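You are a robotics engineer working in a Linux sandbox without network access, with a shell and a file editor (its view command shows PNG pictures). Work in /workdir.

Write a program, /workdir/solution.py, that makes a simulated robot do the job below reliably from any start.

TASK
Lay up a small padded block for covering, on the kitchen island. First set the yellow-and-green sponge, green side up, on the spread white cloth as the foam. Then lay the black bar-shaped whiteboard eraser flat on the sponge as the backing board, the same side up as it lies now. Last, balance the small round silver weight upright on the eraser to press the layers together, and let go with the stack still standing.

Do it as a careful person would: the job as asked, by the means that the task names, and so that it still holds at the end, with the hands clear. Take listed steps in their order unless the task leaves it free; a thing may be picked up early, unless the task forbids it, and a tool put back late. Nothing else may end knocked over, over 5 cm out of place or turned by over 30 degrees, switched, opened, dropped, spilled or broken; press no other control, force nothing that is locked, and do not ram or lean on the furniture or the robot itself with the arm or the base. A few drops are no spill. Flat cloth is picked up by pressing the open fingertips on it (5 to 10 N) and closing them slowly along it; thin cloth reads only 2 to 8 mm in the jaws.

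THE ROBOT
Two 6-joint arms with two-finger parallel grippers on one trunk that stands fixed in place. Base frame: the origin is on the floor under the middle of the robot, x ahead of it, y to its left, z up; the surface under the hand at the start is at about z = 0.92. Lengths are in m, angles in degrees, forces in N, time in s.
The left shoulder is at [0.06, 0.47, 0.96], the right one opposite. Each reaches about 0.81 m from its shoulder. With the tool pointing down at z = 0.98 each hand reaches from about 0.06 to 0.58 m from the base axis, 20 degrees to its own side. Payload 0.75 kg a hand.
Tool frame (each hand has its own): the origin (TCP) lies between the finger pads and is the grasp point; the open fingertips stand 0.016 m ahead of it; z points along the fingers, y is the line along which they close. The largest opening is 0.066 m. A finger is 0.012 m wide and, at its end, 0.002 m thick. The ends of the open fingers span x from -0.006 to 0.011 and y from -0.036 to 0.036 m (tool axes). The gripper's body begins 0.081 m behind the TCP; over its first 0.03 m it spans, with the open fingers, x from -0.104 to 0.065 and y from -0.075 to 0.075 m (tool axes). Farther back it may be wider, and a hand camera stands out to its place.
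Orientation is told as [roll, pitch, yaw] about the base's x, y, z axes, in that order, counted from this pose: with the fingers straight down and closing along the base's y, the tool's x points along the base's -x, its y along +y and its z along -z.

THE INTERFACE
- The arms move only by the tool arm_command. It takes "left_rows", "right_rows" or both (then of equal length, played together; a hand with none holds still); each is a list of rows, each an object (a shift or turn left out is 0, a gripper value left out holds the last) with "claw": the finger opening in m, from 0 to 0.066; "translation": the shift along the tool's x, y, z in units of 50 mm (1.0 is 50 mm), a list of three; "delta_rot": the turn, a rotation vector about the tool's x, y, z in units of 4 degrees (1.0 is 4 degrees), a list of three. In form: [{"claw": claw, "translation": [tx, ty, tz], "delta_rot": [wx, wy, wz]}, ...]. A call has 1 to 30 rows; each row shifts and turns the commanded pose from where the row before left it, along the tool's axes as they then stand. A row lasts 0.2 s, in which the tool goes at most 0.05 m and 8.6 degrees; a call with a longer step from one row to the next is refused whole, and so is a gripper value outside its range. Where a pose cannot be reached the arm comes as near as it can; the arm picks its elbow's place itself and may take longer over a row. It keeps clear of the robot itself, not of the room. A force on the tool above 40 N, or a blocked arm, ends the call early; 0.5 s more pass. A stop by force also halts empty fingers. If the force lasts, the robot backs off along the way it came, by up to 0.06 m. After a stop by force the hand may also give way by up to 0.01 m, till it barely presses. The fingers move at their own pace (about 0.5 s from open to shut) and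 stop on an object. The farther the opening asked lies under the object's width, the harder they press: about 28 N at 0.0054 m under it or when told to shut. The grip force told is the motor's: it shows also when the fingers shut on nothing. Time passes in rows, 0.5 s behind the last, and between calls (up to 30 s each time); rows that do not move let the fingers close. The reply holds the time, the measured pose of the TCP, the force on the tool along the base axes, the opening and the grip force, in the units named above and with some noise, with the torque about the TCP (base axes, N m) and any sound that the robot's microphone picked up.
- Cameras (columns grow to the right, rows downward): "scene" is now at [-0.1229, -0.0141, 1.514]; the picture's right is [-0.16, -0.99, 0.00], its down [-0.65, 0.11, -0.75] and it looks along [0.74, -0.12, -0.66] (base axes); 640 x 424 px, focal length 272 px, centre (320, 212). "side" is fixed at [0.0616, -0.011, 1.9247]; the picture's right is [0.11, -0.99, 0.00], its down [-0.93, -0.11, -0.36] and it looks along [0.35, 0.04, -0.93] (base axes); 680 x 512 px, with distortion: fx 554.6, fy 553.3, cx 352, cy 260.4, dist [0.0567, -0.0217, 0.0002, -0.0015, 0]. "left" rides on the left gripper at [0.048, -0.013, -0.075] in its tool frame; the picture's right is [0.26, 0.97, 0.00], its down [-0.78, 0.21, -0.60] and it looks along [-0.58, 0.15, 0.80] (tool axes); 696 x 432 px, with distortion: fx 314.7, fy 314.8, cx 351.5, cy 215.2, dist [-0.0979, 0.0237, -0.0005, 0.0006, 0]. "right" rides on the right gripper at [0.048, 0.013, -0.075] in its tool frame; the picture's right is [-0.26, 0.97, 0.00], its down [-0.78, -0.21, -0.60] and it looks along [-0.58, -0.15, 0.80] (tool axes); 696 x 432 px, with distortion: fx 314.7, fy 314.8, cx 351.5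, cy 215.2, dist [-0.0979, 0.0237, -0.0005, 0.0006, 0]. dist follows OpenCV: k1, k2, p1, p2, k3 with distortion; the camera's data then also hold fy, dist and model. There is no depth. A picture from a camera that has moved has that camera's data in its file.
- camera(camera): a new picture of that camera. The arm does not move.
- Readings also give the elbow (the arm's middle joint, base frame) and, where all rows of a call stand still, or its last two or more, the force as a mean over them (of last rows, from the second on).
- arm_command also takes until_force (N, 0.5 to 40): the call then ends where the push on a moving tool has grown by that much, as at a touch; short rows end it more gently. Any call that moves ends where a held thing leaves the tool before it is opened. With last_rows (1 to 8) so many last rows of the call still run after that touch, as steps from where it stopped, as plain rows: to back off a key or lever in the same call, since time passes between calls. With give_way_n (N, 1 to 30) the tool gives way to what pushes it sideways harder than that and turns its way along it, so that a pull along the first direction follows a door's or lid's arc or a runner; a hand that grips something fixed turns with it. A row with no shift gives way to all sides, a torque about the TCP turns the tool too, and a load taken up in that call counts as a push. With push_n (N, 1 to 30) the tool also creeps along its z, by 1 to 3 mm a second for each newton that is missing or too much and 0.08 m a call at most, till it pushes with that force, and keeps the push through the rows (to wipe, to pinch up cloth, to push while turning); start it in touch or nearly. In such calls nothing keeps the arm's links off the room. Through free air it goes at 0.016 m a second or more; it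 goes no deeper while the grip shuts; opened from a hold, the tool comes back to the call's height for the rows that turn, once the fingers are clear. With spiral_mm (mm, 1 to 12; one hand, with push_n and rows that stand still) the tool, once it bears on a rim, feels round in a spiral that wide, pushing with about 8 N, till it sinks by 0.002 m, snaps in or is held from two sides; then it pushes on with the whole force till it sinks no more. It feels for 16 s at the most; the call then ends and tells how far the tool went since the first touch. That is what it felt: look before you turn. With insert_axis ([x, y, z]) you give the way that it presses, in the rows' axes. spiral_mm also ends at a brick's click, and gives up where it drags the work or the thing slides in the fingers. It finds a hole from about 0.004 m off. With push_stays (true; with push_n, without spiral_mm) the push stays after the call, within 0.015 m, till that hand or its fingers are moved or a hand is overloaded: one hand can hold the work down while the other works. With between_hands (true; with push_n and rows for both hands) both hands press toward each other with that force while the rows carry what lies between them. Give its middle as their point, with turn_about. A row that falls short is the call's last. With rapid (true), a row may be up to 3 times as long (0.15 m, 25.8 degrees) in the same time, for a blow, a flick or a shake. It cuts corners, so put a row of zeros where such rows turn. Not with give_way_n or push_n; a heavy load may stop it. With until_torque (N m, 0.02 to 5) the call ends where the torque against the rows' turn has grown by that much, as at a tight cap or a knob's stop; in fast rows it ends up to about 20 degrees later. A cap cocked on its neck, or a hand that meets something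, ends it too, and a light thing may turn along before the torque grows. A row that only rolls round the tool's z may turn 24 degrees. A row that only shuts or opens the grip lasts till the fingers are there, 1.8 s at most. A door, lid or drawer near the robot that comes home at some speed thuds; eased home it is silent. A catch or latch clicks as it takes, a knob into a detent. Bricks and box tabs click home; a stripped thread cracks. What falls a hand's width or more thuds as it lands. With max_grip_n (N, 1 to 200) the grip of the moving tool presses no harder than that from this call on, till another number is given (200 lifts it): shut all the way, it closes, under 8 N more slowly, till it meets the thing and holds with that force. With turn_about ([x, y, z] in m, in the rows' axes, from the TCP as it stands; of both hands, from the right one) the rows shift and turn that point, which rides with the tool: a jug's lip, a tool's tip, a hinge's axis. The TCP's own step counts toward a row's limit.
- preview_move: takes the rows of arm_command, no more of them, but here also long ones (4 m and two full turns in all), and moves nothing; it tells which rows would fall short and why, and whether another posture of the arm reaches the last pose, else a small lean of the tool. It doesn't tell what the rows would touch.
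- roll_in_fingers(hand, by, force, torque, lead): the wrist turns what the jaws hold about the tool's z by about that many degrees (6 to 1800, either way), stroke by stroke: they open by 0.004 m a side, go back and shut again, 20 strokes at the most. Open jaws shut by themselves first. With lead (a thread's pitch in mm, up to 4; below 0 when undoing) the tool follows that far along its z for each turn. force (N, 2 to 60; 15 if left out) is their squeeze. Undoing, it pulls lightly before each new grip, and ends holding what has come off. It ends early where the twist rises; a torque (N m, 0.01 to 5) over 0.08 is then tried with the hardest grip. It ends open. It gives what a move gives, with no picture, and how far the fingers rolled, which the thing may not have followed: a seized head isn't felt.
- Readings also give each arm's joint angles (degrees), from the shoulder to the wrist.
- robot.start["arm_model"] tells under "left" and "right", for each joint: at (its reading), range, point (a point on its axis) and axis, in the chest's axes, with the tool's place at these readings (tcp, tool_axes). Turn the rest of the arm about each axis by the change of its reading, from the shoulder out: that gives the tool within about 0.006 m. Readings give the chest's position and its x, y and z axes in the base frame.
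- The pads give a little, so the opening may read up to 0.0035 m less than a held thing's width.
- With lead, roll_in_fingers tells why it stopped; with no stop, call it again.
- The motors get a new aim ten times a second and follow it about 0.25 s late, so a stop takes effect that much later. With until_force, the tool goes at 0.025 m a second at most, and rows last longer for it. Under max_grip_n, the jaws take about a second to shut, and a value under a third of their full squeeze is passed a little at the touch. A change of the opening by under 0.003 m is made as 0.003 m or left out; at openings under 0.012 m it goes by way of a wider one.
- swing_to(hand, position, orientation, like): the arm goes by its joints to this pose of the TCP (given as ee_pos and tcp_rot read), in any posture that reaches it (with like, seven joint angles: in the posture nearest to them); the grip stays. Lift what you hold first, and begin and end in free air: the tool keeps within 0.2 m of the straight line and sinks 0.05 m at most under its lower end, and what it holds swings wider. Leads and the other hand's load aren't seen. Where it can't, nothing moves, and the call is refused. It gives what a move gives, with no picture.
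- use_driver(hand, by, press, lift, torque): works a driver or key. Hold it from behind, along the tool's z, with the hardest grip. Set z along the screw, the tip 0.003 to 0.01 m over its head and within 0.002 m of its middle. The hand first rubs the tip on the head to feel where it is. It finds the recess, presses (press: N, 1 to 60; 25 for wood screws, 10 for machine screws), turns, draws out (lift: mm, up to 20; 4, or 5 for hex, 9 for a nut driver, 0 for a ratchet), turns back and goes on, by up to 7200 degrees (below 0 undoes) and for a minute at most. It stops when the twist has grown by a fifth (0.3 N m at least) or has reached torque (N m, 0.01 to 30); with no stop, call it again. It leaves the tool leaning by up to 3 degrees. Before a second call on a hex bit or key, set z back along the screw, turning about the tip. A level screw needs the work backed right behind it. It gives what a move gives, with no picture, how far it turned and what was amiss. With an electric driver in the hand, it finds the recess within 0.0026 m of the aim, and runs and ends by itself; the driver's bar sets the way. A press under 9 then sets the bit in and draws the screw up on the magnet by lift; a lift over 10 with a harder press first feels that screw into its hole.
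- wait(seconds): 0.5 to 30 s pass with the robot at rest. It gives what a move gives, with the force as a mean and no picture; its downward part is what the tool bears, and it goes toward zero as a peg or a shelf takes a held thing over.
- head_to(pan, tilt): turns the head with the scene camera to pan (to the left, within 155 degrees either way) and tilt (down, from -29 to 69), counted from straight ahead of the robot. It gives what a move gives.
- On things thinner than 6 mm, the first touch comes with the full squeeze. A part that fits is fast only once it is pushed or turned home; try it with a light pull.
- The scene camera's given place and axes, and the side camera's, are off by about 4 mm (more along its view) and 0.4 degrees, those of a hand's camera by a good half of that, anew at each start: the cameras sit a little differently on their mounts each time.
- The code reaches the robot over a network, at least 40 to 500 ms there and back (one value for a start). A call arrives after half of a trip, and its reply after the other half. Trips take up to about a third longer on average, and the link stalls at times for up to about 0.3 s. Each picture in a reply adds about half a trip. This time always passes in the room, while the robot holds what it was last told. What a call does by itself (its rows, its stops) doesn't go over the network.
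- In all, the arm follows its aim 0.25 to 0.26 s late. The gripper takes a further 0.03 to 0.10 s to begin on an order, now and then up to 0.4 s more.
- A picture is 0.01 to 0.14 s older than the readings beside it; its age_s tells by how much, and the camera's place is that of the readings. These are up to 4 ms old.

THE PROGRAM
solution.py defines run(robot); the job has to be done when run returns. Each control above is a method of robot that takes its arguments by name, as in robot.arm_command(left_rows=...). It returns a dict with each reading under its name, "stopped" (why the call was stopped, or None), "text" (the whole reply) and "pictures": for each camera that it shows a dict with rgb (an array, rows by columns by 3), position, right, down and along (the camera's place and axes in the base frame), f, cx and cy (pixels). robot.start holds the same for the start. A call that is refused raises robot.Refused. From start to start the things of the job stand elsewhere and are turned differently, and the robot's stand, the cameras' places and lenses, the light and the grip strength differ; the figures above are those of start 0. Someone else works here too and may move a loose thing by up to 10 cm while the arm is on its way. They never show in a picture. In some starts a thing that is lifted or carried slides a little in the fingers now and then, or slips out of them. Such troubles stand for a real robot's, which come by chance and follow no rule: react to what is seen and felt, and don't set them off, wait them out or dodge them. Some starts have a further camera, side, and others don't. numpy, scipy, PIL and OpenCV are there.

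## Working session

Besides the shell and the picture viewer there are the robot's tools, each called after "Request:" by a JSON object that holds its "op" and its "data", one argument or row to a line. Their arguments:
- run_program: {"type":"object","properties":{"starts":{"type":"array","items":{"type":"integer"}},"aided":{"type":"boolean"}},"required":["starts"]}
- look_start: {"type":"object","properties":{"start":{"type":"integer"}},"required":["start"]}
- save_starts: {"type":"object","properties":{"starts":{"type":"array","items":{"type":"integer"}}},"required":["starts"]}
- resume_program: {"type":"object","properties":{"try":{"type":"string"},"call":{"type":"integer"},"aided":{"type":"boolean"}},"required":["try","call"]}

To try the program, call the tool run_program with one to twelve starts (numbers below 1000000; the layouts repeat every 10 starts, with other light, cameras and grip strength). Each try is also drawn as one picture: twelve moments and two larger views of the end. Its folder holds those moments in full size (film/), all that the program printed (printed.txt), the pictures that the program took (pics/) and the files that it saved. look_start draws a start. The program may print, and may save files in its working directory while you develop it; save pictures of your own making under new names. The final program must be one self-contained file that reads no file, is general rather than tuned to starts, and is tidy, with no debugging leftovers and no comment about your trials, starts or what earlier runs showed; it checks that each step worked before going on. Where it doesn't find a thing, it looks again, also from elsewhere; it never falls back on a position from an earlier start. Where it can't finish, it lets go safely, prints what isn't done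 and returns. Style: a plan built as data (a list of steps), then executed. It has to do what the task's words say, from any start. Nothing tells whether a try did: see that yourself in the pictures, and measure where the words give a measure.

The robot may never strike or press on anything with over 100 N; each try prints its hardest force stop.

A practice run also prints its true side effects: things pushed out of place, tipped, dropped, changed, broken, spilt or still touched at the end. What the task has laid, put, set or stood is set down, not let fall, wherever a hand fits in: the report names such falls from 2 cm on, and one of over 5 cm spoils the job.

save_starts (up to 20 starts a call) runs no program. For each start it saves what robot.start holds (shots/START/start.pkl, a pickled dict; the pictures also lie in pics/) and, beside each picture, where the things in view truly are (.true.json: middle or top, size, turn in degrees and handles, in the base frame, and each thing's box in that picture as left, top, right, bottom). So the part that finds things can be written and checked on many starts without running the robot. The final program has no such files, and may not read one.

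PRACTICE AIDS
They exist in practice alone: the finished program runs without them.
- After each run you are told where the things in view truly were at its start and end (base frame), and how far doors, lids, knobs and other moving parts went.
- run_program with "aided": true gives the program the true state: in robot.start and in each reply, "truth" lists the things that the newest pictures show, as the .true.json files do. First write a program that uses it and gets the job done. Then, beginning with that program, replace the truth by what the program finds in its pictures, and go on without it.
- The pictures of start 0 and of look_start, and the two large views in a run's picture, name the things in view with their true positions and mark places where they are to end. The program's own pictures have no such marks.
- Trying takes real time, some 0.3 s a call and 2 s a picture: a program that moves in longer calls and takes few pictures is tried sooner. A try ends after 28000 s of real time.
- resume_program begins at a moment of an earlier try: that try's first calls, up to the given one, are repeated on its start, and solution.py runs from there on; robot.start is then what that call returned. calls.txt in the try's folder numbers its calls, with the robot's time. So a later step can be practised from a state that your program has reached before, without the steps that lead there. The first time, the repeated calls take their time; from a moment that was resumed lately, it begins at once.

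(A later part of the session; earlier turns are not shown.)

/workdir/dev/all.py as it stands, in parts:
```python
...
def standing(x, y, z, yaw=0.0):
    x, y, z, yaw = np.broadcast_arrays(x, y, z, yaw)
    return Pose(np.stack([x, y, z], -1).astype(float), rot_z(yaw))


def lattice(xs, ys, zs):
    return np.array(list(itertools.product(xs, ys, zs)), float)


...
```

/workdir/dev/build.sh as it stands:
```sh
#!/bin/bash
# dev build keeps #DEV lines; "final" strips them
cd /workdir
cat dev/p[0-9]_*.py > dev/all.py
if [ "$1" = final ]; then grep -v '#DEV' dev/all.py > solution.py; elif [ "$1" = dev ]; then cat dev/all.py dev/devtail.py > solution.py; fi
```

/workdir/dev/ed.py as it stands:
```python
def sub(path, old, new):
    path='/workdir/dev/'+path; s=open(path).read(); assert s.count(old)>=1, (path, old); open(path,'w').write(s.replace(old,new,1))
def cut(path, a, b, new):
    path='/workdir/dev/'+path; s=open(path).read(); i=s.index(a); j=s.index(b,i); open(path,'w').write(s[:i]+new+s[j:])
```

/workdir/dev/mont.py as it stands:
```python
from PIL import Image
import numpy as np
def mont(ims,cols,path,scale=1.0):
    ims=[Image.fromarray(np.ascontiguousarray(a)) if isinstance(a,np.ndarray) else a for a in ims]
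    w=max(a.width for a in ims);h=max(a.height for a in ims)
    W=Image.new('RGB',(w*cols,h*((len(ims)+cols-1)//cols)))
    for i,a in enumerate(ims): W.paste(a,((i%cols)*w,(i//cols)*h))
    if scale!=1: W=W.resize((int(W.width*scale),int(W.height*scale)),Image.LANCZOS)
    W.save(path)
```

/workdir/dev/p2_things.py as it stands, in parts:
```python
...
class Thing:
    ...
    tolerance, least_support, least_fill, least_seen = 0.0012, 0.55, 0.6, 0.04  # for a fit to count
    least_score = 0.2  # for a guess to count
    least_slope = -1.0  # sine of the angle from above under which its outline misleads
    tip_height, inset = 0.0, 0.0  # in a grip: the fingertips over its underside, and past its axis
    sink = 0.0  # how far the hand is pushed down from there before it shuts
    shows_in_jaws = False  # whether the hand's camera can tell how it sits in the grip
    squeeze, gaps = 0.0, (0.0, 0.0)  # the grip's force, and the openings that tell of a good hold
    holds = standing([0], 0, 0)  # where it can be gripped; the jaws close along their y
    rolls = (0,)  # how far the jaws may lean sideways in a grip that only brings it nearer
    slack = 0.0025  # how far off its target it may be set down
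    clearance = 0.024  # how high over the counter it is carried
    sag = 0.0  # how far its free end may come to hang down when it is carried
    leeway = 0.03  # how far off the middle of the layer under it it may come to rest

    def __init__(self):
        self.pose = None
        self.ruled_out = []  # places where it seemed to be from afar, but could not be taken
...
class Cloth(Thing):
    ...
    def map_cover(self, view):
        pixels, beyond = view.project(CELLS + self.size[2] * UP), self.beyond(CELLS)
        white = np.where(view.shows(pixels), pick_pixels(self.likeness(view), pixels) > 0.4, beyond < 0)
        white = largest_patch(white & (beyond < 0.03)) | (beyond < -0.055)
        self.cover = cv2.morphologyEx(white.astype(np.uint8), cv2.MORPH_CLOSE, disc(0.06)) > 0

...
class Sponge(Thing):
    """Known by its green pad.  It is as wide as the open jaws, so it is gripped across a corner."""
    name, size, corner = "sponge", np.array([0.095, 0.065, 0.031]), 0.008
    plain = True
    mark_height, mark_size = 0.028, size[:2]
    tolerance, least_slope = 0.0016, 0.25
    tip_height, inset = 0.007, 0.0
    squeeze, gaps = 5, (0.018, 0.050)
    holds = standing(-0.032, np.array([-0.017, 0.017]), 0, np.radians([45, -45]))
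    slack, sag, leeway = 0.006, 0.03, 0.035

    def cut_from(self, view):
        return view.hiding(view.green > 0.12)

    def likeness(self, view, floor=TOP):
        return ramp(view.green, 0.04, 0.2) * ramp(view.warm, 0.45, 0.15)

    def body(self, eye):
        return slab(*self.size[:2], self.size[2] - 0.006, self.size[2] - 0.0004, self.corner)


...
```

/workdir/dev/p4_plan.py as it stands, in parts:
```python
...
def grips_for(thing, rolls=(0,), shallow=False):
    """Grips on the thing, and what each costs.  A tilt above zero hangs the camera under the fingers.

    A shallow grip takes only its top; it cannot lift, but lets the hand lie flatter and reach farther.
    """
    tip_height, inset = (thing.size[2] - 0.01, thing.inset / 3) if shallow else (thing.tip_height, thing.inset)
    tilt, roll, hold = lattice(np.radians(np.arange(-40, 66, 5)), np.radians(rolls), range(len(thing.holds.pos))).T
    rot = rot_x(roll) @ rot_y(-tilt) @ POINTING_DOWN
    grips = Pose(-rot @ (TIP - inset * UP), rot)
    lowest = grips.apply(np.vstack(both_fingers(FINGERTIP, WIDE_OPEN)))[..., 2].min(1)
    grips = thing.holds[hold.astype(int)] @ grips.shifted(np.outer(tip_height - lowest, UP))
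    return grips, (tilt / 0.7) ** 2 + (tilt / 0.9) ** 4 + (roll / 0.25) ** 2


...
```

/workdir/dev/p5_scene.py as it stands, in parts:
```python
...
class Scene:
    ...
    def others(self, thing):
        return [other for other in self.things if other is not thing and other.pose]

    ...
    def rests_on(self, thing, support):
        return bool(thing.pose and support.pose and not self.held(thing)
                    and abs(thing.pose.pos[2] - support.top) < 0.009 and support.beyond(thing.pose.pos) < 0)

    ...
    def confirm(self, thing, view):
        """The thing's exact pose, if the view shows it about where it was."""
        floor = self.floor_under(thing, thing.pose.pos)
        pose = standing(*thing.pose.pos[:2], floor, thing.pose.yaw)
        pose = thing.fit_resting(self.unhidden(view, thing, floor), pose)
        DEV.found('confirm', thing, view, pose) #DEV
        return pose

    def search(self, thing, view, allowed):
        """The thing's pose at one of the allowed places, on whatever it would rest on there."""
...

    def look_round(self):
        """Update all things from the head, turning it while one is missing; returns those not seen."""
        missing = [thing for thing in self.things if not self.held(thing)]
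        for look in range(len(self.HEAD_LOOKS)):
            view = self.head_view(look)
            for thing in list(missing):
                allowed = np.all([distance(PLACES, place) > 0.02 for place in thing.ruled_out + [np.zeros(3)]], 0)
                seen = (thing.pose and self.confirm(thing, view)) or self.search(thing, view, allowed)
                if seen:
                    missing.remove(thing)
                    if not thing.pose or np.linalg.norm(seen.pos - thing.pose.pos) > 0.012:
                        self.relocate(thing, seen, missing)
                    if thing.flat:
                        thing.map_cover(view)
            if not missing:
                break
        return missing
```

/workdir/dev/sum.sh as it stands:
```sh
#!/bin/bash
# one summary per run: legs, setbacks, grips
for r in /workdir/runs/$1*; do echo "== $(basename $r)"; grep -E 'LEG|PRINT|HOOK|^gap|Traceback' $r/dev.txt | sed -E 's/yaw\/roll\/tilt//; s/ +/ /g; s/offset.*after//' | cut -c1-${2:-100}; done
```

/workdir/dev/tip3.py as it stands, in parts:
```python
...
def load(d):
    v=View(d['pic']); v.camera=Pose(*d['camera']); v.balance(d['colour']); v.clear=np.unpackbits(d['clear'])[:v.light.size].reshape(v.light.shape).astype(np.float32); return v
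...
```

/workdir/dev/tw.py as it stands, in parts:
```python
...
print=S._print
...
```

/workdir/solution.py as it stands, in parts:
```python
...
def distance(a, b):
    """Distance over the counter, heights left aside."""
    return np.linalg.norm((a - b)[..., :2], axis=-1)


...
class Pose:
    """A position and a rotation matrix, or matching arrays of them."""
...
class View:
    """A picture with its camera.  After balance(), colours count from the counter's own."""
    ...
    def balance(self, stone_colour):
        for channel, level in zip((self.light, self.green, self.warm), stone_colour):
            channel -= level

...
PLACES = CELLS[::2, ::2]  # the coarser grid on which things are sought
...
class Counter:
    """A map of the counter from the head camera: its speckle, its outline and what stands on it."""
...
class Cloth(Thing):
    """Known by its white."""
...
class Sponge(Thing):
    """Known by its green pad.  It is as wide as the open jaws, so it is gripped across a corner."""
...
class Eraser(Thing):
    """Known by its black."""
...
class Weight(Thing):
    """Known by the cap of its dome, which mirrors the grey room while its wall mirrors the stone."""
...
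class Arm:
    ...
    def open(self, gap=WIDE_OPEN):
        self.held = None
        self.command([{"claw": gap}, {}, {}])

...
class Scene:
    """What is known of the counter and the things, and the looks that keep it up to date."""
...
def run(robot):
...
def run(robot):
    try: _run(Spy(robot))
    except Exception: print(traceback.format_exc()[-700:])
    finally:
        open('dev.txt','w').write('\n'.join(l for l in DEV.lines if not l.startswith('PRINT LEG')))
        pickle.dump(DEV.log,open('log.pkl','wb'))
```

View /workdir/pics/m0.png

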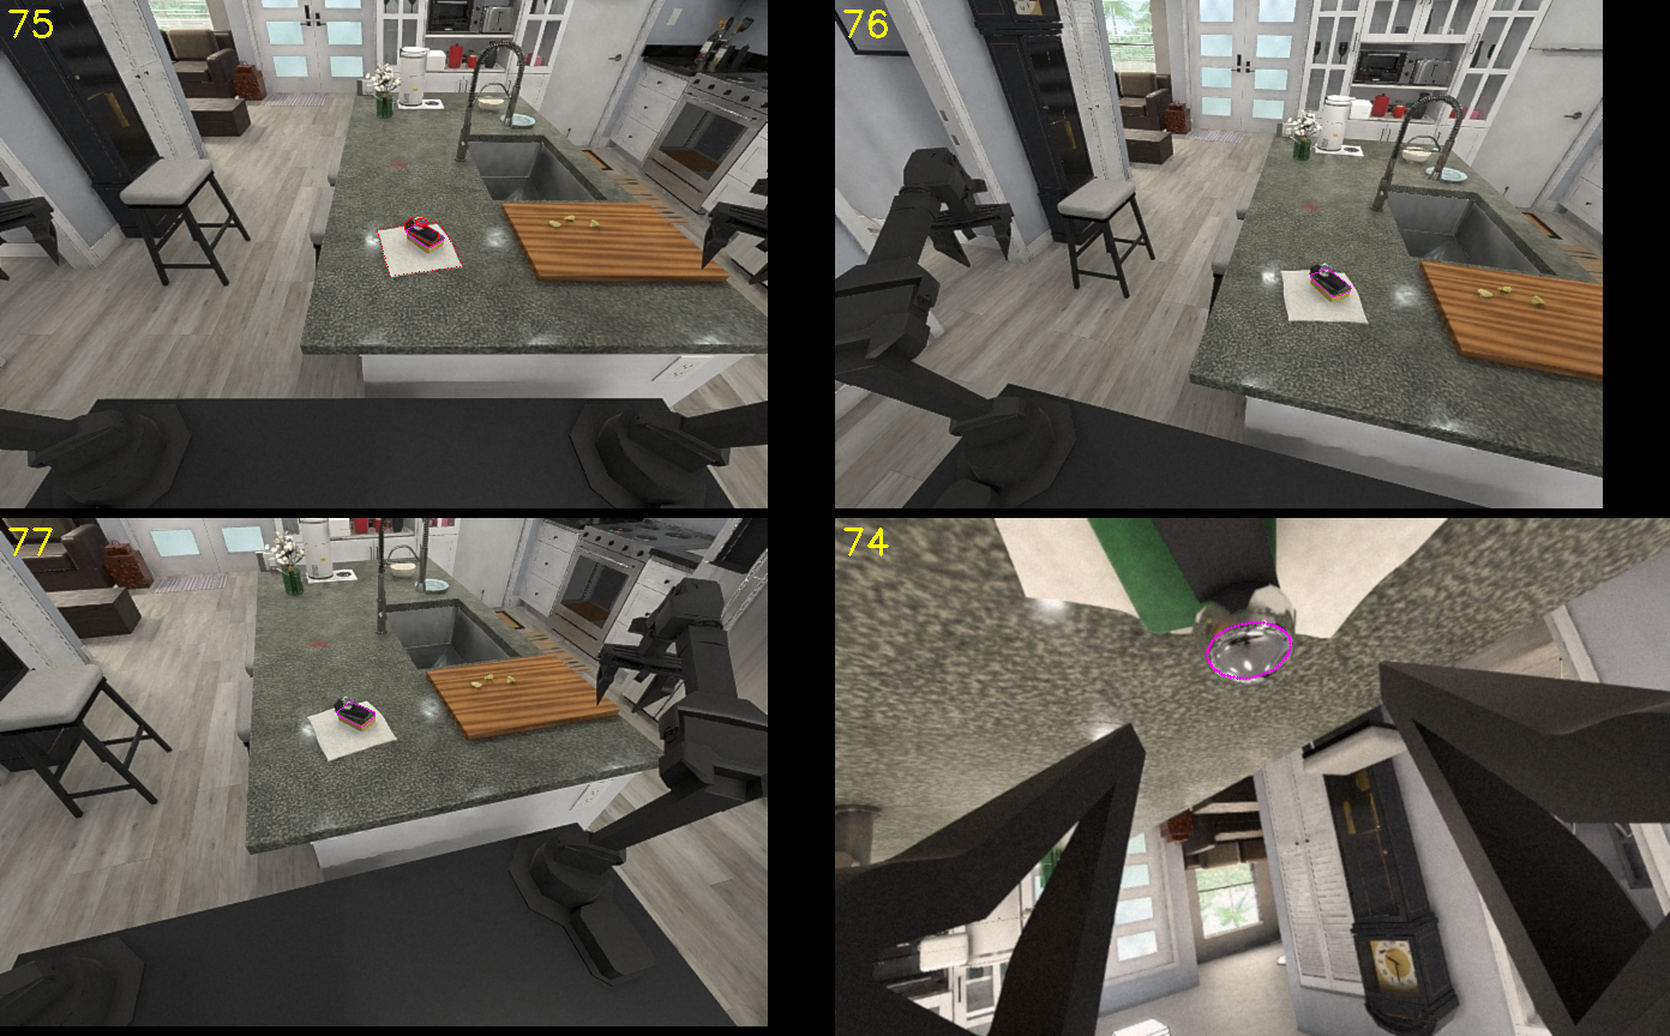

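```bash
cd /workdir; sed -n 56,96p runs/046_start112/dev.txt | cut -c1-140; for s in 125 122 113 106 100 35; do dev/sum.sh 046_start$s 120 | grep -v '^gap'; done
```

```text
PRINT Looking again: the sponge is not where it was
#19 head 0
   confirm cloth (0.0, 0.64, 0.82) None dt None 
   search cloth (0.59, 0.85, 0.64) [569.8 -97.2 920. ] 11 dt [3.8 1.8] 0.59
   confirm sponge (0.94, 0.98, 1.0) [ 584.8 -115.6  925. ] 41 dt [2.8 5.4] 
   confirm weight (0.74, 0.5) [669. 115. 920.] 0 dt [-16.   6.] 
LEG eraser stack right cost 0.43 yaw/roll/tilt [ 56.6   0.  -29.9] -> [  8.7   0.3 -30.4] to [ 584.8 -115.6  956. ]
#20 right reg (116, 126) err [-1.   2.1 -1.2] [ 4.2  0.6 -0.5] bend 39 gap 0.0292
   held eraser (0.89, 1.0, 0.91) [ 0.  -0.  -0.1] [ 0.1  0.5 -0. ]
   confirm sponge (0.83, 1.0, 0.22) [ 578.  -110.9  925. ] 49 dt [-4.  10.1] 
   miss [-3.5 -7.8 24.6] 0.0
#21 right reg (111, 118) err [-0.9  2.1 -0.3] [ 4.2  0.3 -0.6] bend 42 gap 0.0292
   held eraser (0.89, 1.0, 0.91) [0.  0.1 0.1] [ 0.1 -0.2  0.1]
   confirm sponge (0.89, 1.0, 0.13) [ 577.4 -110.9  924.9] 49 dt [-4.6 10.1] 
   miss [ 3.1 -0.9 13.6] 0.0
#22 right reg (86, 90) err [-0.6  1.7 -0. ] [ 4.2  0.3 -0.7] bend 44 gap 0.0289
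   held eraser (0.93, 1.0, 0.92) [ 0.4  0.1 -2.5] [ 0.2 -2.1 -0.2]
   confirm sponge (0.72, 1.0, 0.11) [ 578.1 -112.2  925. ] 48 dt [-3.9  7.8] 
   miss [ 1.8  0.1 -0.6] 0.0
#23 right reg (69, 83) err [-1.2  2.2  0. ] [ 4.1  0.4 -0.7] bend 44 gap 0.066
   confirm eraser (0.96, 1.0, 1.0) [ 580.7 -106.2  957.5] 47 dt [-5.3  8.8] 
#24 right reg (201, 220) err [-1.1  3.4 -0.2] [ 4.2  0.3 -0.3] bend 46 gap 0.066
   confirm eraser (0.93, 1.0, 1.0) [ 584.3 -103.3  955.9] 47 dt [-2.7 11.7] 
#25 head 0
   confirm cloth (0.75, 0.87, 0.67) [569.3 -96.3 919.9] 11 dt [3.3 4.7] 
   confirm sponge (0.33, 0.38, 0.15) None dt None 
   confirm eraser (1.0, 0.98, 1.0) [ 584.6 -108.   955.9] 44 dt [-2.4  7. ] 
   confirm weight (0.76, 0.7) [669. 115. 920.] 0 dt [-16.   6.] 
#26 head 1
   confirm sponge (0.57, 0.48, 0.16) None dt None 
#27 head 2
   confirm sponge (0.25, 0.27, 0.13) None dt None 
#28 left reg (150, 154) err [-10.7   3.9   1. ] [-2.2  2.1 -0.5] bend 82 gap 0.066
#29 left reg (220, 220) err [-13.5   4.    0.9] [-2.2  2.2 -0.7] bend 47 gap 0.066
#30 left reg (212, 219) err [-14.1   6.9  -1.2] [-1.9  2.5 -1.2] bend 0 gap 0.066
#31 left reg (66, 74) err [-9.5  7.5 -1.4] [-2.2  2.1 -0.9] bend 26 gap 0.066
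#32 right reg (220, 220) err [-3.6 10.2 -2.9] [ 4.4  0.6 -0.4] bend 83 gap 0.066
#33 right reg (220, 220) err [-2.7  6.1 -3.1] [3.8 0.8 0.3] bend 45 gap 0.066
#34 right reg (212, 220) err [-3.   3.5 -2.1] [3.5 0.7 1.9] bend 4 gap 0.066
   search sponge (0.87, 0.98, 0.19) [ 584.  -116.8  925. ] 40 dt [-5.   7.2] 0.25
LEG weight shift left cost 5.47 yaw/roll/tilt [  0.3   0.  -45. ] -> [-18.2   0.  -45. ] to [450.  60. 920.]
== 046_start125
LEG sponge stack left cost 1.91 [ 29. 0. -40.] -> [ 59.2 0. -40. ] to [524.3 118.1 924.9]
LEG eraser shift right cost 1.62 [18.3 0. 0. ] -> [43.2 0. 0. ] to [330. -60. 920.]
PRINT Looking again: the eraser has slipped out of the fingers
LEG eraser stack left cost 1.60 [-49.3 0. -35. ] -> [ -1. 0. -35.] to [525.3 118.6 955.5]
LEG weight stack left cost 0.70 [ -0.6 0. -30. ] -> [ -0.6 0. -30. ] to [534.9 109.1 981.2]
PRINT Done: the stack stands, and the hands are clear.
== 046_start122
LEG sponge stack right cost 1.18 [ 5.9 0. -30. ] -> [-37.2 0. -30. ] to [528.3 -77.4 924.9]
LEG eraser stack right cost 0.79 [ 56.9 0. -30. ] -> [ 18.8 0. -30. ] to [527.6 -80. 956. ]
LEG weight shift left cost 5.16 [ -0.4 0. -45. ] -> [ -8.7 0. -45. ] to [360. 60. 920.]
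LEG weight stack right cost 0.75 [ 17. 0. -30.] -> [ 17.9 0. -30. ] to [525.7 -74.9 981.8]
PRINT Looking again: the weight has been moved
LEG weight stack right cost 0.79 [ 13.4 0. -30. ] -> [ 17.9 0. -30. ] to [525.7 -74.9 981.8]
PRINT Looking again: the weight has slipped out of the fingers
LEG weight stack right cost 0.94 [-23.5 0. -30. ] -> [ -0.1 0. -30. ] to [525.7 -74.9 981.8]
PRINT Done: the stack stands, and the hands are clear.
== 046_start113
LEG sponge stack right cost 0.37 [ 9.8 0. -20. ] -> [ 35. 0. -20.] to [526.1 -82.2 924.9]
LEG eraser stack right cost 0.63 [ 14.7 0. -25. ] -> [-15.6 -0. -25. ] to [524.2 -79.7 955.3]
LEG weight shift left cost 2.39 [ -6.2 0. -20. ] -> [ -7.2 0. -20. ] to [360. 60. 920.]
PRINT Looking again: the weight has slipped out of the fingers
LEG weight stack right cost 0.76 [-14.1 0. -30. ] -> [-15.4 0. -30. ] to [526.3 -80.3 981.6]
PRINT Done: the stack stands, and the hands are clear.
== 046_start106
LEG sponge stack right cost 0.35 [-20. 0. -20.] -> [-35. 0. -20.] to [531.2 -84.3 924.9]
LEG eraser stack right cost 1.25 [114.7 0. -30. ] -> [ 20.7 0. -30. ] to [539.4 -81.5 955.9]
PRINT Looking again: the eraser has slid in the fingers
LEG eraser stack right cost 1.20 [117.4 -0. -30. ] -> [ 20.7 0. -30. ] to [539.4 -81.5 955.9]
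LEG weight shift left cost 5.76 [-30. 0. -45.] -> [ -8.7 0. -45. ] to [360. 60. 920.]
LEG weight stack right cost 0.81 [ -0.4 0. -30. ] -> [ 3.4 0. -30. ] to [537.7 -81.1 982.1]
PRINT Looking again: the weight has been moved
LEG weight stack right cost 0.86 [ 2.8 0. -30. ] -> [ 3.4 0. -30. ] to [537.7 -81.1 982.1]
PRINT Done: the stack stands, and the hands are clear.
== 046_start100
LEG sponge stack right cost 0.18 [ 20.9 0. -10. ] -> [ 32.9 0. -10. ] to [ 536.3 -134.3 925. ]
LEG eraser stack right cost 0.90 [-108.3 0. -20. ] -> [-17.2 -0. -20. ] to [ 537.3 -136.8 956.9]
PRINT Looking again: the sponge is not where it was
LEG eraser shift right cost 1.20 [-110.4 0.6 -20.6] -> [-77.7 0.1 -20.8] to [ 390. -300. 920.]
LEG sponge stack right cost 0.13 [ 26.7 0. -10. ] -> [ 32.9 0. -10. ] to [ 536.3 -134.3 925. ]
LEG sponge stack right cost 1.11 [-141.7 0. 30. ] -> [-128.2 0. 30. ] to [ 534.9 -190.4 925. ]
LEG sponge stack right cost 0.00 [51.3 0. 0. ] -> [46.9 0. 0. ] to [ 539.7 -263.9 925. ]
LEG eraser stack right cost 0.27 [-71.6 0. -10. ] -> [ -4.5 -0. -10. ] to [ 544. -260.2 957.1]
LEG weight shift left cost 2.91 [ -9.5 0. -40. ] -> [ -5.3 0. -40. ] to [420. -60. 920.]
LEG weight stack right cost 0.07 [ -3.7 0. -10. ] -> [ -5.2 0. -10. ] to [ 540.6 -261.9 981.9]
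PRINT Looking again: the weight has slipped out of the fingers
LEG weight stack right cost 0.09 [ 0.2 0. -10. ] -> [ -5.2 0. -10. ] to [ 540.6 -261.9 981.9]
PRINT Done: the stack stands, and the hands are clear.
== 046_start35
LEG sponge stack left cost 2.15 [ 31.5 -0. -45. ] -> [ 60.6 0. -45. ] to [522.8 111.2 925. ]
LEG eraser shift right cost 1.62 [19.8 0. 0. ] -> [43.2 0. 0. ] to [330. -60. 920.]
LEG eraser stack left cost 0.53 [-19.8 0. -25. ] -> [ 5.6 -0. -25. ] to [523.7 114.6 956.1]
LEG weight stack left cost 0.53 [ 1.2 0. -25. ] -> [ 6.4 0. -25. ] to [524.1 112.4 981.7]
PRINT Looking again: the weight has slipped out of the fingers
LEG weight stack left cost 0.50 [ 1.5 0. -25. ] -> [ 6.4 0. -25. ] to [524.1 112.4 981.7]
PRINT Done: the stack stands, and the hands are clear.
```

```bash
cd /workdir; awk '/PRINT Looking again: the sponge/{f=1} f' runs/046_start100/dev.txt | grep -E 'LEG|PRINT|head|cloth|sponge|gap .* after' | cut -c1-130 | head -70
```

```text
PRINT Looking again: the sponge is not where it was
#19 head 0
   confirm cloth (0.34, 0.58, 0.7) [ 543.1 -134.9  920. ] -5 dt [22.1 51.1] 
   confirm sponge (0.14, 0.31, 1.0) None dt None 
   search sponge (0.92, 0.98, 0.86) [ 538.8 -194.8  925. ] 9 dt [10.8 -4.8] 0.85
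LEG eraser shift right cost 1.20 yaw/roll/tilt [-110.4    0.6  -20.6] -> [-77.7   0.1 -20.8] to [ 390. -300.  920.]
#24 head 0
   confirm cloth (0.35, 0.65, 0.68) [ 542.2 -140.4  920. ] -5 dt [21.2 45.6] 
   confirm sponge (1.0, 0.98, 1.0) [ 541.3 -192.3  924.9] 9 dt [13.3 -2.3] 
LEG sponge stack right cost 0.13 yaw/roll/tilt [ 26.7   0.  -10. ] -> [ 32.9   0.  -10. ] to [ 536.3 -134.3  925. ]
   confirm sponge (1.0, 1.0, 1.0) [ 538.6 -192.7  925.8] 8 dt [10.6 -2.7] 
   confirm sponge (0.98, 1.0, 1.0) [ 537.6 -192.4  925.8] 8 dt [ 9.6 -2.4] 
   confirm sponge (1.0, 1.0, 0.99) [ 536.3 -191.9  926.2] 8 dt [ 8.3 -1.9] 
gap 0.0375 3.7 offset [ 0.4 -0.7 -0.1] after [-0.8  0.7 -2.6]
   confirm sponge (1.0, 0.98, 0.98) [ 534.6 -137.1  926.3] 23 dt [ 8.6 -2.1] 
   confirm sponge (0.98, 1.0, 1.0) [ 534.9 -136.9  926. ] 22 dt [ 9.9 -1.9] 
#33 head 0
   confirm cloth (0.32, 0.52, 0.6) None dt None 
   search cloth (0.79, 0.96, 0.65) [ 534.9 -190.4  920. ] 84 dt [15.9 -3.4] 0.66
   confirm sponge (0.0, 0.15, 1.0) None dt None 
   search sponge (1.0, 0.98, 1.0) [ 544.5 -137.7  920. ] 22 dt [19.5 -2.7] 0.92
LEG sponge stack right cost 1.11 yaw/roll/tilt [-141.7    0.    30. ] -> [-128.2    0.    30. ] to [ 534.9 -190.4  925. ]
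   confirm sponge (0.84, 1.0, 0.91) [ 536.5 -137.1  925.5] -158 dt [11.5 -2.1] 
   confirm sponge (1.0, 1.0, 0.92) [ 536.2 -137.1  925.7] -158 dt [11.2 -2.1] 
   confirm sponge (0.56, 1.0, 0.84) [ 537.5 -128.7  924.8] -160 dt [10.5 -0.7] 
   confirm sponge (0.58, 0.99, 0.83) [ 536.5 -125.9  924.7] -165 dt [ 9.5 -1.9] 
   confirm sponge (0.76, 1.0, 0.91) [ 538.2 -131.4  925. ] -159 dt [11.2 -2.4] 
   confirm sponge (0.73, 1.0, 0.87) [ 537.6 -133.8  924.9] -156 dt [11.6 -1.8] 
gap 0.0469 3.0 offset [-0.8 -1.7 -2.2] after [-0.6 -2.7 -2.2]
   confirm sponge (0.0, 0.86, 0.82) None dt None 
   confirm sponge (0.0, 0.71, 0.91) None dt None 
#45 head 0
   confirm cloth (0.31, 0.33, 0.63) None dt None 
   search cloth (0.8, 0.91, 0.62) [ 539.7 -263.9  920. ] -2 dt [15.7 -5.9] 0.6
   confirm sponge (0.18, 0.26, 1.0) None dt None 
   search sponge (1.0, 0.96, 1.0) [ 529.1 -215.2  924.9] 33 dt [13.1 -4.2] 0.92
LEG sponge stack right cost 0.00 yaw/roll/tilt [51.3  0.   0. ] -> [46.9  0.   0. ] to [ 539.7 -263.9  925. ]
   confirm sponge (0.94, 1.0, 0.98) [ 526.1 -214.4  925.8] 30 dt [10.1 -3.4] 
   confirm sponge (1.0, 1.0, 0.97) [ 526.6 -214.8  926.1] 30 dt [10.6 -3.8] 
   confirm sponge (0.98, 1.0, 0.98) [ 526.5 -214.5  926.1] 30 dt [10.5 -3.5] 
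   confirm sponge (0.98, 1.0, 0.97) [ 526.5 -214.9  926.3] 30 dt [10.5 -3.9] 
   confirm sponge (0.96, 1.0, 0.98) [ 526.7 -214.8  926.4] 30 dt [10.7 -3.8] 
gap 0.0412 3.1 offset [ 0.1 -0.7 -0.1] after [ 0.1 -1.7 -2. ]
   confirm sponge (1.0, 1.0, 0.98) [ 544.3 -260.9  926.2] 20 dt [11.3 -4.9] 
   confirm sponge (0.98, 1.0, 0.99) [ 544.  -260.2  926.1] 19 dt [11.  -4.2] 
#56 head 0
   confirm cloth (0.89, 0.87, 0.59) [ 540.8 -261.3  920. ] -2 dt [14.8 -6.3] 
   confirm sponge (1.0, 0.96, 1.0) [ 546.6 -260.7  924.9] 22 dt [13.6 -4.7] 
LEG eraser stack right cost 0.27 yaw/roll/tilt [-71.6   0.  -10. ] -> [ -4.5  -0.  -10. ] to [ 544.  -260.2  957.1]
gap 0.0292 23.9 offset [-0.2 -1.1  0.8] after [ 0.9 -1.3 -0.4]
   confirm sponge (0.67, 1.0, 0.18) [ 544.  -260.1  925. ] 19 dt [11.  -4.1] 
   confirm sponge (0.67, 1.0, 0.09) [ 542.7 -260.   925. ] 19 dt [ 9.7 -4. ] 
   confirm sponge (0.96, 1.0, 0.08) [ 543.7 -260.3  924.6] 19 dt [10.7 -4.3] 
#66 head 0
   confirm cloth (0.88, 0.83, 0.62) [ 542.5 -261.2  920. ] -1 dt [16.5 -6.2] 
   confirm sponge (0.72, 0.86, 0.15) [ 541.8 -262.2  925. ] 21 dt [ 9.8 -6.2] 
LEG weight shift left cost 2.91 yaw/roll/tilt [ -9.5   0.  -40. ] -> [ -5.3   0.  -40. ] to [420. -60. 920.]
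gap 0.0384 31.7 offset [-0.7  0.5  0.4] after [-0.4 -1.2  0.4]
#75 head 0
   confirm cloth (0.85, 0.83, 0.62) [ 542.6 -261.2  920. ] -1 dt [16.6 -6.2] 
   confirm sponge (0.75, 0.87, 0.15) [ 541.5 -262.4  925. ] 21 dt [ 9.5 -6.4] 
LEG weight stack right cost 0.07 yaw/roll/tilt [ -3.7   0.  -10. ] -> [ -5.2   0.  -10. ] to [ 540.6 -261.9  981.9]
gap 0.0384 31.2 offset [ 1.9 -0.3  0.1] after [2.  3.4 0.1]
PRINT Looking again: the weight has slipped out of the fingers
#80 head 0
   confirm cloth (0.85, 0.83, 0.62) [ 542.1 -261.2  920. ] -1 dt [16.1 -6.2] 
   confirm sponge (0.75, 0.88, 0.15) [ 541.8 -262.2  925. ] 21 dt [ 9.8 -6.2] 
LEG weight stack right cost 0.09 yaw/roll/tilt [  0.2   0.  -10. ] -> [ -5.2   0.  -10. ] to [ 540.6 -261.9  981.9]
gap 0.0386 30.6 offset [-0.2  1.1  0.1] after [0.7 1.1 0.3]
#91 head 0
```

```bash
cd /workdir; grep -h 'LEG sponge' runs/0[34]*/dev.txt | sed -E 's/.*tilt \[([^]]*)\].*/\1/' | awk '{print int($3)}' | sort -n | uniq -c; grep -h 'LEG eraser' runs/0[34]*/dev.txt | sed -E 's/.*tilt \[([^]]*)\].*/\1/' | awk '{print int($3)}' | sort -n | uniq -c | tr '\n' ';'; echo; grep -h 'LEG weight' runs/0[34]*/dev.txt | sed -E 's/.*tilt \[([^]]*)\].*/\1/' | awk '{print int($3)}' | sort -n | uniq -c | tr '\n' ';'; echo; grep -h 'confirm cloth' runs/04*/dev.txt | grep -v None | sed -E 's/.*\(([0-9.]+), ([0-9.]+).*/\1/' | awk '{print int($1*10)/10}' | sort -n | uniq -c | tr '\n' ';'
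```

```text
      2 -45
      3 -40
      1 -35
      1 -32
      5 -30
      1 -25
     12 -20
      6 -15
      7 -10
      1 0
      1 30
      2 -40;      7 -35;     18 -30;      2 -29;     18 -25;      7 -20;      1 -15;      1 -10;      5 0;      1 20;
      1 -60;      2 -55;      4 -50;      1 -48;     11 -45;      9 -40;      9 -35;     26 -30;     18 -25;      8 -20;      2 -10;      3 -5;      2 25;      1 30;
      2 0.3;      2 0.5;      8 0.6;     51 0.7;     77 0.8;     70 0.9;     10 1;
```

```bash
cd /workdir; cat dev/p1_vision.py | sed -n 1,251p
```

```text
# ------------------------------------------------------------------ pictures

def blur(image, sigma):
    return cv2.GaussianBlur(image.astype(np.float32), (0, 0), sigma)


def ramp(value, zero, one):
    return np.clip((value - zero) / (one - zero), 0, 1)


def pick_pixels(image, pixels, method=cv2.INTER_LINEAR):
    """The image's values at these pixels, however they are arranged."""
    flat = pixels.reshape(-1, 2).astype(np.float32)
    sheet = np.resize(flat, (len(flat) // 512 + 1, 512, 2))
    values = cv2.remap(image, sheet, None, method, borderMode=cv2.BORDER_REPLICATE)
    return values.ravel()[:len(flat)].reshape(pixels.shape[:-1])


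class View:
    """A picture with its camera.  After balance(), colours count from the counter's own."""

    def __init__(self, picture):
        axes = np.array([picture["right"], picture["down"], picture["along"]]).T
        self.camera = Pose(np.array(picture["position"], float), turn_of(vector_of(axes)))
        self.focal = np.array([picture["f"], picture.get("fy", picture["f"])])
        self.centre = np.array([picture["cx"], picture["cy"]]) - 0.5
        self.dist = picture.get("dist", np.zeros(5))
        red, green, blue = np.moveaxis(np.log(picture["rgb"].astype(np.float32) + 10), 2, 0)
        self.light = (red + green + blue) / 3
        self.green = blur(green - (red + blue) / 2, 0.7)
        self.warm = blur(red - blue, 0.7)
        self.rgb = picture['rgb'] #DEV
        self.clear = np.zeros_like(self.light)
        self.clear[2:-2, 2:-2] = 1

    def project(self, points, camera=None):
        local = (camera or self.camera).inverse().apply(points)
        depth = np.maximum(local[..., 2], 1e-4)
        x, y = np.clip(local[..., 0] / depth, -9, 9), np.clip(local[..., 1] / depth, -9, 9)
        k1, k2, p1, p2, k3 = self.dist
        r2 = np.minimum(x * x + y * y, 3.0)
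        gain = 1 + r2 * (k1 + r2 * (k2 + r2 * k3))
        bent = [x * gain + 2 * p1 * x * y + p2 * (r2 + 2 * x * x),
                y * gain + 2 * p2 * x * y + p1 * (r2 + 2 * y * y)]
        return np.stack(bent, -1) * self.focal + self.centre

    def shows(self, pixels):
        return pick_pixels(self.clear, pixels) > 0.99

    def without(self, bodies, margin=0.002):
        """The same view, less what these convex bodies cover."""
        view = copy.copy(self)
        view.clear = self.clear.copy()
        for points in bodies:
            points = points[self.camera.inverse().apply(points)[:, 2] > 0.004]
            if len(points) > 2:
                hull = cv2.convexHull(self.project(points).round().astype(np.int32))
                cv2.fillConvexPoly(view.clear, hull, 0)
                cv2.polylines(view.clear, [hull], True, 0, 1 + int(2 * margin * self.pixels_per_metre(points.mean(0))))
        return view

    def hiding(self, mask):
        """The same view, less the larger patches of this mask."""
        view = copy.copy(self)
        patches = cv2.morphologyEx(mask.astype(np.uint8), cv2.MORPH_OPEN, np.ones((5, 5), np.uint8))
        view.clear = self.clear * (cv2.dilate(patches, np.ones((3, 3), np.uint8)) == 0)
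        return view

    def colour_at(self, points):
        """The typical light, green and warm of these places, or None if too few of them show."""
        pixels = self.project(points[::1 + len(points) // 20000])
        pixels = pixels[self.shows(pixels)]
        if len(pixels) < 300:
            return None
        return [np.median(pick_pixels(channel, pixels)) for channel in (self.light, self.green, self.warm)]

    def balance(self, stone_colour):
        for channel, level in zip((self.light, self.green, self.warm), stone_colour):
            channel -= level

    def pixels_per_metre(self, point):
        return self.focal[0] / max(self.camera.inverse().apply(point)[2], 0.03)

    def find_edges(self, image, pixels, normals, span, width=3):
        """Along each normal, the offset at which the image falls the most, and by how much."""
        steps = np.arange(-span - width, span + width + 1)
        rays = pixels[:, None] + steps[:, None] * normals[:, None]
        aside = (normals[:, ::-1] * [1, -1])[:, None] * width / 2
        profiles = sum(pick_pixels(image, rays + k * aside) for k in (-1, 0, 1)) / 3
        slope = np.linspace(0.4, 1, width)
        kernel = np.concatenate([slope, [0], -slope[::-1]]) / slope.sum()
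        blocked = ndimage.maximum_filter1d(~self.shows(rays), len(kernel), axis=1)
        fall = np.where(blocked, 0, ndimage.correlate1d(profiles, kernel, axis=1))[:, width:-width]
        at = (fall * (1 - 0.3 * np.linspace(-1, 1, 2 * span + 1) ** 2))[:, 1:-1].argmax(1) + 1
        before, peak, after = (fall[np.arange(len(at)), at + k] for k in (-1, 0, 1))
        return at - span + vertex(before, peak, after), peak


def vertex(before, peak, after):
    """Where between three samples the parabola through them has its top."""
    return np.clip(0.5 * (before - after) / np.minimum(before + after - 2 * peak, -1e-9), -1, 1)


def fit_edges(view, image, outline, pose, spread, spans, least_fall, tolerance=0.0012):
    """Move a body until its outline lies on the image's edges.

    outline(pose) gives points of the body and their directions along its silhouette; spread is how
    far each of the pose's six freedoms may be off.  Returns the pose and the share of the visible
    outline that found an edge.
    """
    change, support = np.zeros(6), 0.0
    for span in spans:
        now = pose.nudged(change * spread)
        points, along = outline(now)
        pixels = view.project(now.apply(points))
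        ahead = view.project(now.apply(points + 1e-4 * along)) - pixels
        normals = ahead[:, ::-1] * [1, -1] / (np.linalg.norm(ahead, axis=1, keepdims=True) + 1e-12)
        scale = view.pixels_per_metre(now.pos)
        offsets, fall = view.find_edges(image, pixels, normals, max(2, int(span * scale)), 2 + (scale > 1200))
        good = fall > least_fall
        if good.sum() < 6:
            return pose, 0.0
        edges, slack = pixels + offsets[:, None] * normals, max(1.0, 0.15 * span * scale)

        def misses(x):
            return ((view.project(pose.nudged(x * spread).apply(points[good])) - edges[good]) * normals[good]).sum(1)

        change = least_squares(lambda x: np.append(np.arcsinh(np.arcsinh(misses(x) / slack)), x), change, max_nfev=15).x
        on_edge = np.abs(misses(change)) < max(1.5, tolerance * scale)
        support = on_edge.sum() / max(view.shows(pixels).sum(), good.sum(), 0.25 * len(points))
    return pose.nudged(change * spread), support


# ------------------------------------------------------------------ the counter

BOARD_HEIGHT = 0.045  # the cutting board with what lies on it
CELL = 0.0015
CELLS = np.stack(np.meshgrid(np.arange(0.15, 1.0, CELL), np.arange(-0.65, 0.6, CELL), TOP,
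                             indexing="ij"), -1)[:, :, 0]
PLACES = CELLS[::2, ::2]  # the coarser grid on which things are sought


def disc(radius):
    return cv2.getStructuringElement(cv2.MORPH_ELLIPSE, (2 * round(radius / CELL) + 1,) * 2)


def largest_patch(mask):
    labels, count = ndimage.label(mask)
    return labels == 1 + np.bincount(labels.ravel())[1:].argmax() if count else mask > 0


def stone_grain(view, cells):
    """The stone's speckle as seen from above, and the cells where the view shows bare stone."""
    pixels = view.project(cells)
    density = np.minimum(*(np.linalg.norm(np.gradient(pixels, axis=k), axis=-1) for k in (0, 1)))
    smooth = ramp(density, 1.5, 3.0)
    light = ((1 - smooth) * pick_pixels(view.light, pixels, cv2.INTER_CUBIC)
             + smooth * pick_pixels(blur(view.light, 1.3), pixels))
    green, warm = (blur(pick_pixels(channel, pixels), 2) for channel in (view.green, view.warm))
    bare = view.shows(pixels) & (density > 0.15) & (green > -0.024) & (green < 0.06) & (np.abs(warm) < 0.2)
    speckle = blur(light, 0.7) - blur(light, 2.2)
    speckle /= np.sqrt(blur(speckle ** 2, 3)) + 0.012
    return (speckle * cv2.erode(bare.astype(np.uint8), disc(0.003))).astype(np.float32), bare


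class Counter:
    """A map of the counter from the head camera: its speckle, its outline and what stands on it."""

    def __init__(self, view):
        ahead = CELLS[(CELLS[..., 0] > 0.3) & (np.abs(CELLS[..., 1]) < 0.2)]
        self.colour = view.colour_at(ahead[pick_pixels(view.warm, view.project(ahead)) < 0.55])
        view.balance(self.colour)
        self.grain, self.bare = stone_grain(view, CELLS)
        patch = largest_patch(cv2.morphologyEx(self.bare.astype(np.uint8), cv2.MORPH_OPEN, disc(0.012)))
        top = cv2.fillConvexPoly(np.zeros(patch.shape, np.uint8),
                                 cv2.convexHull(cv2.findNonZero(patch.astype(np.uint8))), 1)
        self.top = top > 0
        self.bare &= self.top
        self.inland = ndimage.distance_transform_edt(np.pad(self.top, 1))[1:-1, 1:-1] * CELL
        wood = (pick_pixels(view.warm, view.project(CELLS)) > 0.4).astype(np.uint8)
        wood = cv2.morphologyEx(wood, cv2.MORPH_OPEN, disc(0.045))
        self.off_board = ndimage.distance_transform_edt(wood == 0) * CELL if wood.any() else self.inland + 1

    def add(self, view):
        """Fill in the stone that was covered so far."""
        grain, bare = stone_grain(view, CELLS)
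        self.grain = np.where(self.grain == 0, grain, self.grain)
        self.bare |= bare & self.top

    @staticmethod
    def lookup(layer, points):
        index = np.round((points[..., :2] - CELLS[0, 0, :2]) / CELL).astype(int)
        return layer[np.clip(index[..., 0], 0, layer.shape[0] - 1), np.clip(index[..., 1], 0, layer.shape[1] - 1)]

    def colour_in(self, view):
        return view.colour_at(CELLS[self.bare & (distance(CELLS, view.camera.pos) < 0.4)])

    def match(self, view, reach, half=12):
        """Pairs of places: where patches of speckle seem to lie, and where the map has them."""
        near = np.argwhere(distance(CELLS[::8, ::8], view.camera.pos) < 0.33) * 8
        (top, left), (bottom, right) = near.min(0), near.max(0)
        cells = CELLS[top:bottom, left:right]
        grain, bare = stone_grain(view, cells)
        cover = cv2.blur(bare.astype(np.float32), (2 * half + 1,) * 2, borderType=cv2.BORDER_CONSTANT)
        spots = np.argwhere(cover[half:-half:9, half:-half:9] > 0.7) * 9 + half
        spots = spots[np.argsort(distance(cells[tuple(spots.T)], view.camera.pos))[:220]]
        padded = np.pad(self.grain, reach + half)[top:, left:]
        pairs = []
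        for i, j in spots:
            size = 2 * (reach + half) + 1
            score = cv2.matchTemplate(padded[i:i + size, j:j + size],
                                      grain[i - half:i + half + 1, j - half:j + half + 1], cv2.TM_CCORR)
            a, b = np.unravel_index(score.argmax(), score.shape)
            if min(a, b) > 0 and max(a, b) < 2 * reach:
                shift = [a - reach + vertex(*score[a - 1:a + 2, b]), b - reach + vertex(*score[a, b - 1:b + 2]), 0]
                pairs.append([cells[i, j], cells[i, j] + CELL * np.array(shift)])
        return np.array(pairs).reshape(-1, 2, 3)

    def register(self, view):
        """Correct the view's camera pose by the speckle; False, and no change, if it does not match."""
        guess, spread = view.camera, np.array([0.015] * 3 + [0.07] * 3)
        change = np.zeros(6)
        for reach, tolerance in ((30, 0.003), (8, 0.002), (4, 0.0015)):
            pairs = self.match(view, reach)
            agree = np.zeros(len(pairs), bool)
            if len(pairs) >= 10:
                flags = cv2.findHomography(pairs[:, 0, :2], pairs[:, 1, :2], cv2.RANSAC, tolerance, maxIters=3000)[1]
                agree = agree if flags is None else flags.ravel() > 0
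            if agree.sum() < 10:
                view.camera = guess
                return False
            rays, places = view.camera.inverse().apply(pairs[agree, 0]), pairs[agree, 1]

            def misses(x):
                camera = guess.nudged(x * spread)
                down = rays @ camera.rot.T
                hits = camera.pos + down * (TOP - camera.pos[2]) / down[:, 2:]
                return np.concatenate([(hits - places)[:, :2].ravel() / 0.0005, x])

            result = least_squares(misses, change, loss="soft_l1")
            change = result.x
            view.camera = guess.nudged(change * spread)
        close = np.linalg.norm(result.fun[:-6].reshape(-1, 2), axis=1) < 2.0
        view.quality=(int(close.sum()),len(pairs)) #DEV
        if close.sum() < max(20, 0.4 * len(pairs)) or np.abs(change).max() > 2.5:
            view.camera = guess
            return False
        return True
```

```bash
cd /workdir/dev; python - <<'E'
from ed import *
sub('p2_things.py','''    rolls = (0,)  # how far''','''    tilts = range(-40, 66, 5)  # how far the hand may lean back from it in a grip
    rolls = (0,)  # how far''')
sub('p2_things.py','''    holds = standing(-0.032, np.array([-0.017, 0.017]), 0, np.radians([45, -45]))
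''','''    holds = standing(-0.032, np.array([-0.017, 0.017]), 0, np.radians([45, -45]))
    tilts = range(0, 66, 5)  # leaning over it, the fingers would come down on its pad
''')
sub('p4_plan.py','lattice(np.radians(np.arange(-40, 66, 5)), np.radians(rolls)','lattice(np.radians(thing.tilts), np.radians(rolls)')
sub('p5_scene.py','''    def look_round(self):
''','''    def under_load(self, thing, missing):
        """Whether an unmistakable layer was seen at a height that only this one can hold it at."""
        return not thing.flat and any(other.plain and other not in missing and self.rests_on(other, thing)
                                      for other in self.others(thing))

    def look_round(self):
''')
sub('p5_scene.py','''                seen = (thing.pose and self.confirm(thing, view)) or self.search(thing, view, allowed)
''','''                seen = thing.pose and not thing.flat and self.confirm(thing, view)  # a cloth fits too readily
                seen = seen or self.search(thing, view, allowed)
''')
sub('p5_scene.py','''                        thing.map_cover(view)
''','''                        thing.map_cover(view)
            missing = [thing for thing in missing if not self.under_load(thing, missing)]
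''')
E
grep -n "def look_round" -A26 p5_scene.py; cat tc.py | head -40; ls ../shots | wc -l
```

```text
158:    def look_round(self):
159-        """Update all things from the head, turning it while one is missing; returns those not seen."""
160-        missing = [thing for thing in self.things if not self.held(thing)]
161-        for look in range(len(self.HEAD_LOOKS)):
162-            view = self.head_view(look)
163-            for thing in list(missing):
164-                allowed = np.all([distance(PLACES, place) > 0.02 for place in thing.ruled_out + [np.zeros(3)]], 0)
165-                seen = thing.pose and not thing.flat and self.confirm(thing, view)  # a cloth fits too readily
166-                seen = seen or self.search(thing, view, allowed)
167-                if seen:
168-                    missing.remove(thing)
169-                    if not thing.pose or np.linalg.norm(seen.pos - thing.pose.pos) > 0.012:
170-                        self.relocate(thing, seen, missing)
171-                    if thing.flat:
172-                        thing.map_cover(view)
173-            missing = [thing for thing in missing if not self.under_load(thing, missing)]
174-            if not missing:
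175-                break
176-        return missing
from tw import *
def oncloth(globs):
    for run in sorted(sum([glob.glob('/workdir/runs/'+g) for g in globs],[])):
        log=pickle.load(open(run+'/log.pkl','rb')); off=None
        for e in log:
            t=e['truth'].get('napkin weight')
            if not t or e['side']=='head' or e.get('held') or abs(t['foot_top_z'][0]-0.924)>0.002: continue
            p=standing(*t['centre'][:2],0.925)
            if np.linalg.norm(p.pos-e['tool'][0])>0.13: continue
            yield run[-11:],e,p
if __name__=='__main__':
    W=Weight(); ims=[]
    for run,e,p in oncloth(['022_start5','028_*']):
        v=hand(e); v=v.without([T().hull(Pose(*e['things'][T.name])) for T in (Sponge,Eraser)])
        q=W.fit(v,p); print(run,e['n'],W.last,(W.lastpose.pos-p.pos)[:2]*1000)
        u=v.project(p.pos+0.015*UP).astype(int)
        def crop(a): return np.pad(a,((100,100),(100,100),(0,0)))[u[1]+100-70:u[1]+170,u[0]+100-75:u[0]+175]
        a=e['pic']['rgb'].copy()
        for x in v.project(W.lastpose.apply(W.outline(v,W.lastpose)[0])): cv2.circle(a,tuple(x.round().astype(int)),0,(255,0,0),-1)
        ims.append(np.hstack([crop(a),crop(np.dstack([(W.likeness(v,0.925)*v.clear*255).astype(np.uint8)]*3))]))
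    mont(ims[:40],5,'/workdir/pics/m0.png',1.0)
60
```

```bash
cd /workdir; dev/build.sh dev; cat dev/tw.py | head -30; cat > dev/tcs.py <<'E'
import sys,glob,pickle; sys.path.insert(0,'/workdir')
from solution import *
import solution as S
from multiprocessing import Pool
def one(run):
    log=pickle.load(open(run+'/log.pkl','rb')); out=[]
    things=[Cloth(),Sponge(),Eraser(),Weight()]; sc=Scene(None,[],things)
    hs=[e for e in log if e['side']=='head'][:14]
    for e in hs:
        v=View(e['pic'])
        if sc.counter is None: sc.counter=Counter(v); continue
        v.balance(sc.counter.colour); v.clear=np.unpackbits(e['clear'])[:v.light.size].reshape(v.light.shape).astype(np.float32)
        for t in things: t.pose=Pose(*e['things'][t.name]) if t.name in e['things'] else None
        c=things[0]
        if not c.pose: continue
        a=sc.confirm(c,v); b=sc.search(c,v,np.ones(PLACES.shape[:2],bool))
        out.append((run[-12:],e['n'],a is not None,b is not None,a and b and round(1000*float(distance(a.pos,b.pos)),1),c.scores,c.last))
    return out
if __name__=='__main__':
    runs=sorted(glob.glob('/workdir/runs/04[236]_*')+glob.glob('/workdir/runs/039_*'))
    R=sum(Pool(4).map(one,runs),[])
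    print(len(R)); 
    for r in R:
        if not(r[2] and r[3]) or r[4]>5: print(r)
    print(np.percentile([r[5] for r in R if r[3]],[0,1,10,50]))
E
time python dev/tcs.py 2>&1 | tail -30
```

```text
import sys,glob,pickle,numpy as np; sys.path.insert(0,'/workdir'); sys.path.insert(0,'/workdir/dev')
import solution as S
from solution import *
from mont import mont
print=S._print
def hand(e):
    v=View(e['pic']); v.camera=Pose(*e['camera']); v.balance(e['colour'])
    c=e['clear']; v.clear=(np.unpackbits(c)[:v.light.size].reshape(v.light.shape) if c.ndim==1 else c).astype(np.float32); return v
def cases(globs):
    for run in sorted(sum([glob.glob('/workdir/runs/'+g) for g in globs],[])):
        log=pickle.load(open(run+'/log.pkl','rb'))
        for e in log:
            if e['side']=='head' or 'weight' not in e['things'] or 'napkin weight' not in e['truth']: continue
            p=Pose(*e['things']['weight'])
            if distance(p.pos,np.array(e['truth']['napkin weight']['centre']))>0.025: continue
            if np.linalg.norm(p.pos-e['tool'][0])>0.12: continue
            yield run[-10:],e,p
if __name__=='__main__':
    W=Weight(); ims=[]; rows=[]
    for run,e,p in cases(sys.argv[1:]):
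        if e['held'] or p.pos[2]>0.93: continue
        v=hand(e); q=W.fit(v,p); 
        rim=W.outline(v,W.lastpose)[0]; px=v.project(W.lastpose.apply(rim.mean(0)+0.6*(rim-rim.mean(0))))
        g=np.median(pick_pixels(v.green,px)); rows.append((run,e['n'],W.last,round(float(g),3),np.round(e['colour'][1],3)))
        if W.last[0]<0.85:
            u=v.project(p.pos+0.015*UP).astype(int); sl=np.s_[max(u[1]-70,0):u[1]+70,max(u[0]-80,0):u[0]+80]
            a=e['pic']['rgb'][sl]; b=np.dstack([(W.likeness(v)[sl]*255).astype(np.uint8)]*3)
            c=np.dstack([np.clip(128-v.green[sl]*1500,0,255).astype(np.uint8)]*3)
            ims.append(np.hstack([a,b,c]))
    for r in rows:
multiprocessing.pool.RemoteTraceback: 
"""
Traceback (most recent call last):
  File "/workdir/dev/tcs.py", line 6, in one
    log=pickle.load(open(run+'/log.pkl','rb')); out=[]
                    ~~~~^^^^^^^^^^^^^^^^^^^^^
FileNotFoundError: [Errno 2] No such file or directory: '/workdir/runs/039_start103/log.pkl'
"""

The above exception was the direct cause of the following exception:

Traceback (most recent call last):
  File "/workdir/dev/tcs.py", line 21, in <module>
    R=sum(Pool(4).map(one,runs),[])
          ~~~~~~~~~~~^^^^^^^^^^
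FileNotFoundError: [Errno 2] No such file or directory: '/workdir/runs/039_start103/log.pkl'
real	0m15.943s
user	0m27.752s
sys	0m1.841s
```

```bash
cd /workdir; sed -i "s#+glob.glob('/workdir/runs/039_\*')##; s#04\[236\]_#04[01236]_#" dev/tcs.py; time python dev/tcs.py 2>&1 | tail -30
```

```text
218
('043_start116', 18, False, True, None, 0.4, (0.98, 0.56, 0.42))
('043_start116', 19, False, True, None, 0.59, (0.89, 0.78, 0.5))
('046_start100', 18, False, True, None, 0.45, (0.84, 0.69, 0.42))
('046_start100', 19, True, True, 56.3, 0.49, (0.85, 0.82, 0.45))
('046_start100', 24, True, True, 49.9, 0.79, (0.9, 0.91, 0.64))
('046_start100', 33, False, True, None, 0.66, (0.79, 0.96, 0.65))
('046_start100', 45, False, True, None, 0.6, (0.8, 0.91, 0.62))
('046_start112', 18, False, True, None, 0.44, (0.67, 0.7, 0.5))
('046_start112', 19, False, True, None, 0.59, (0.59, 0.85, 0.64))
[0.4 0.5 0.6 0.7]
real	0m20.530s
user	0m38.276s
sys	0m1.429s
```

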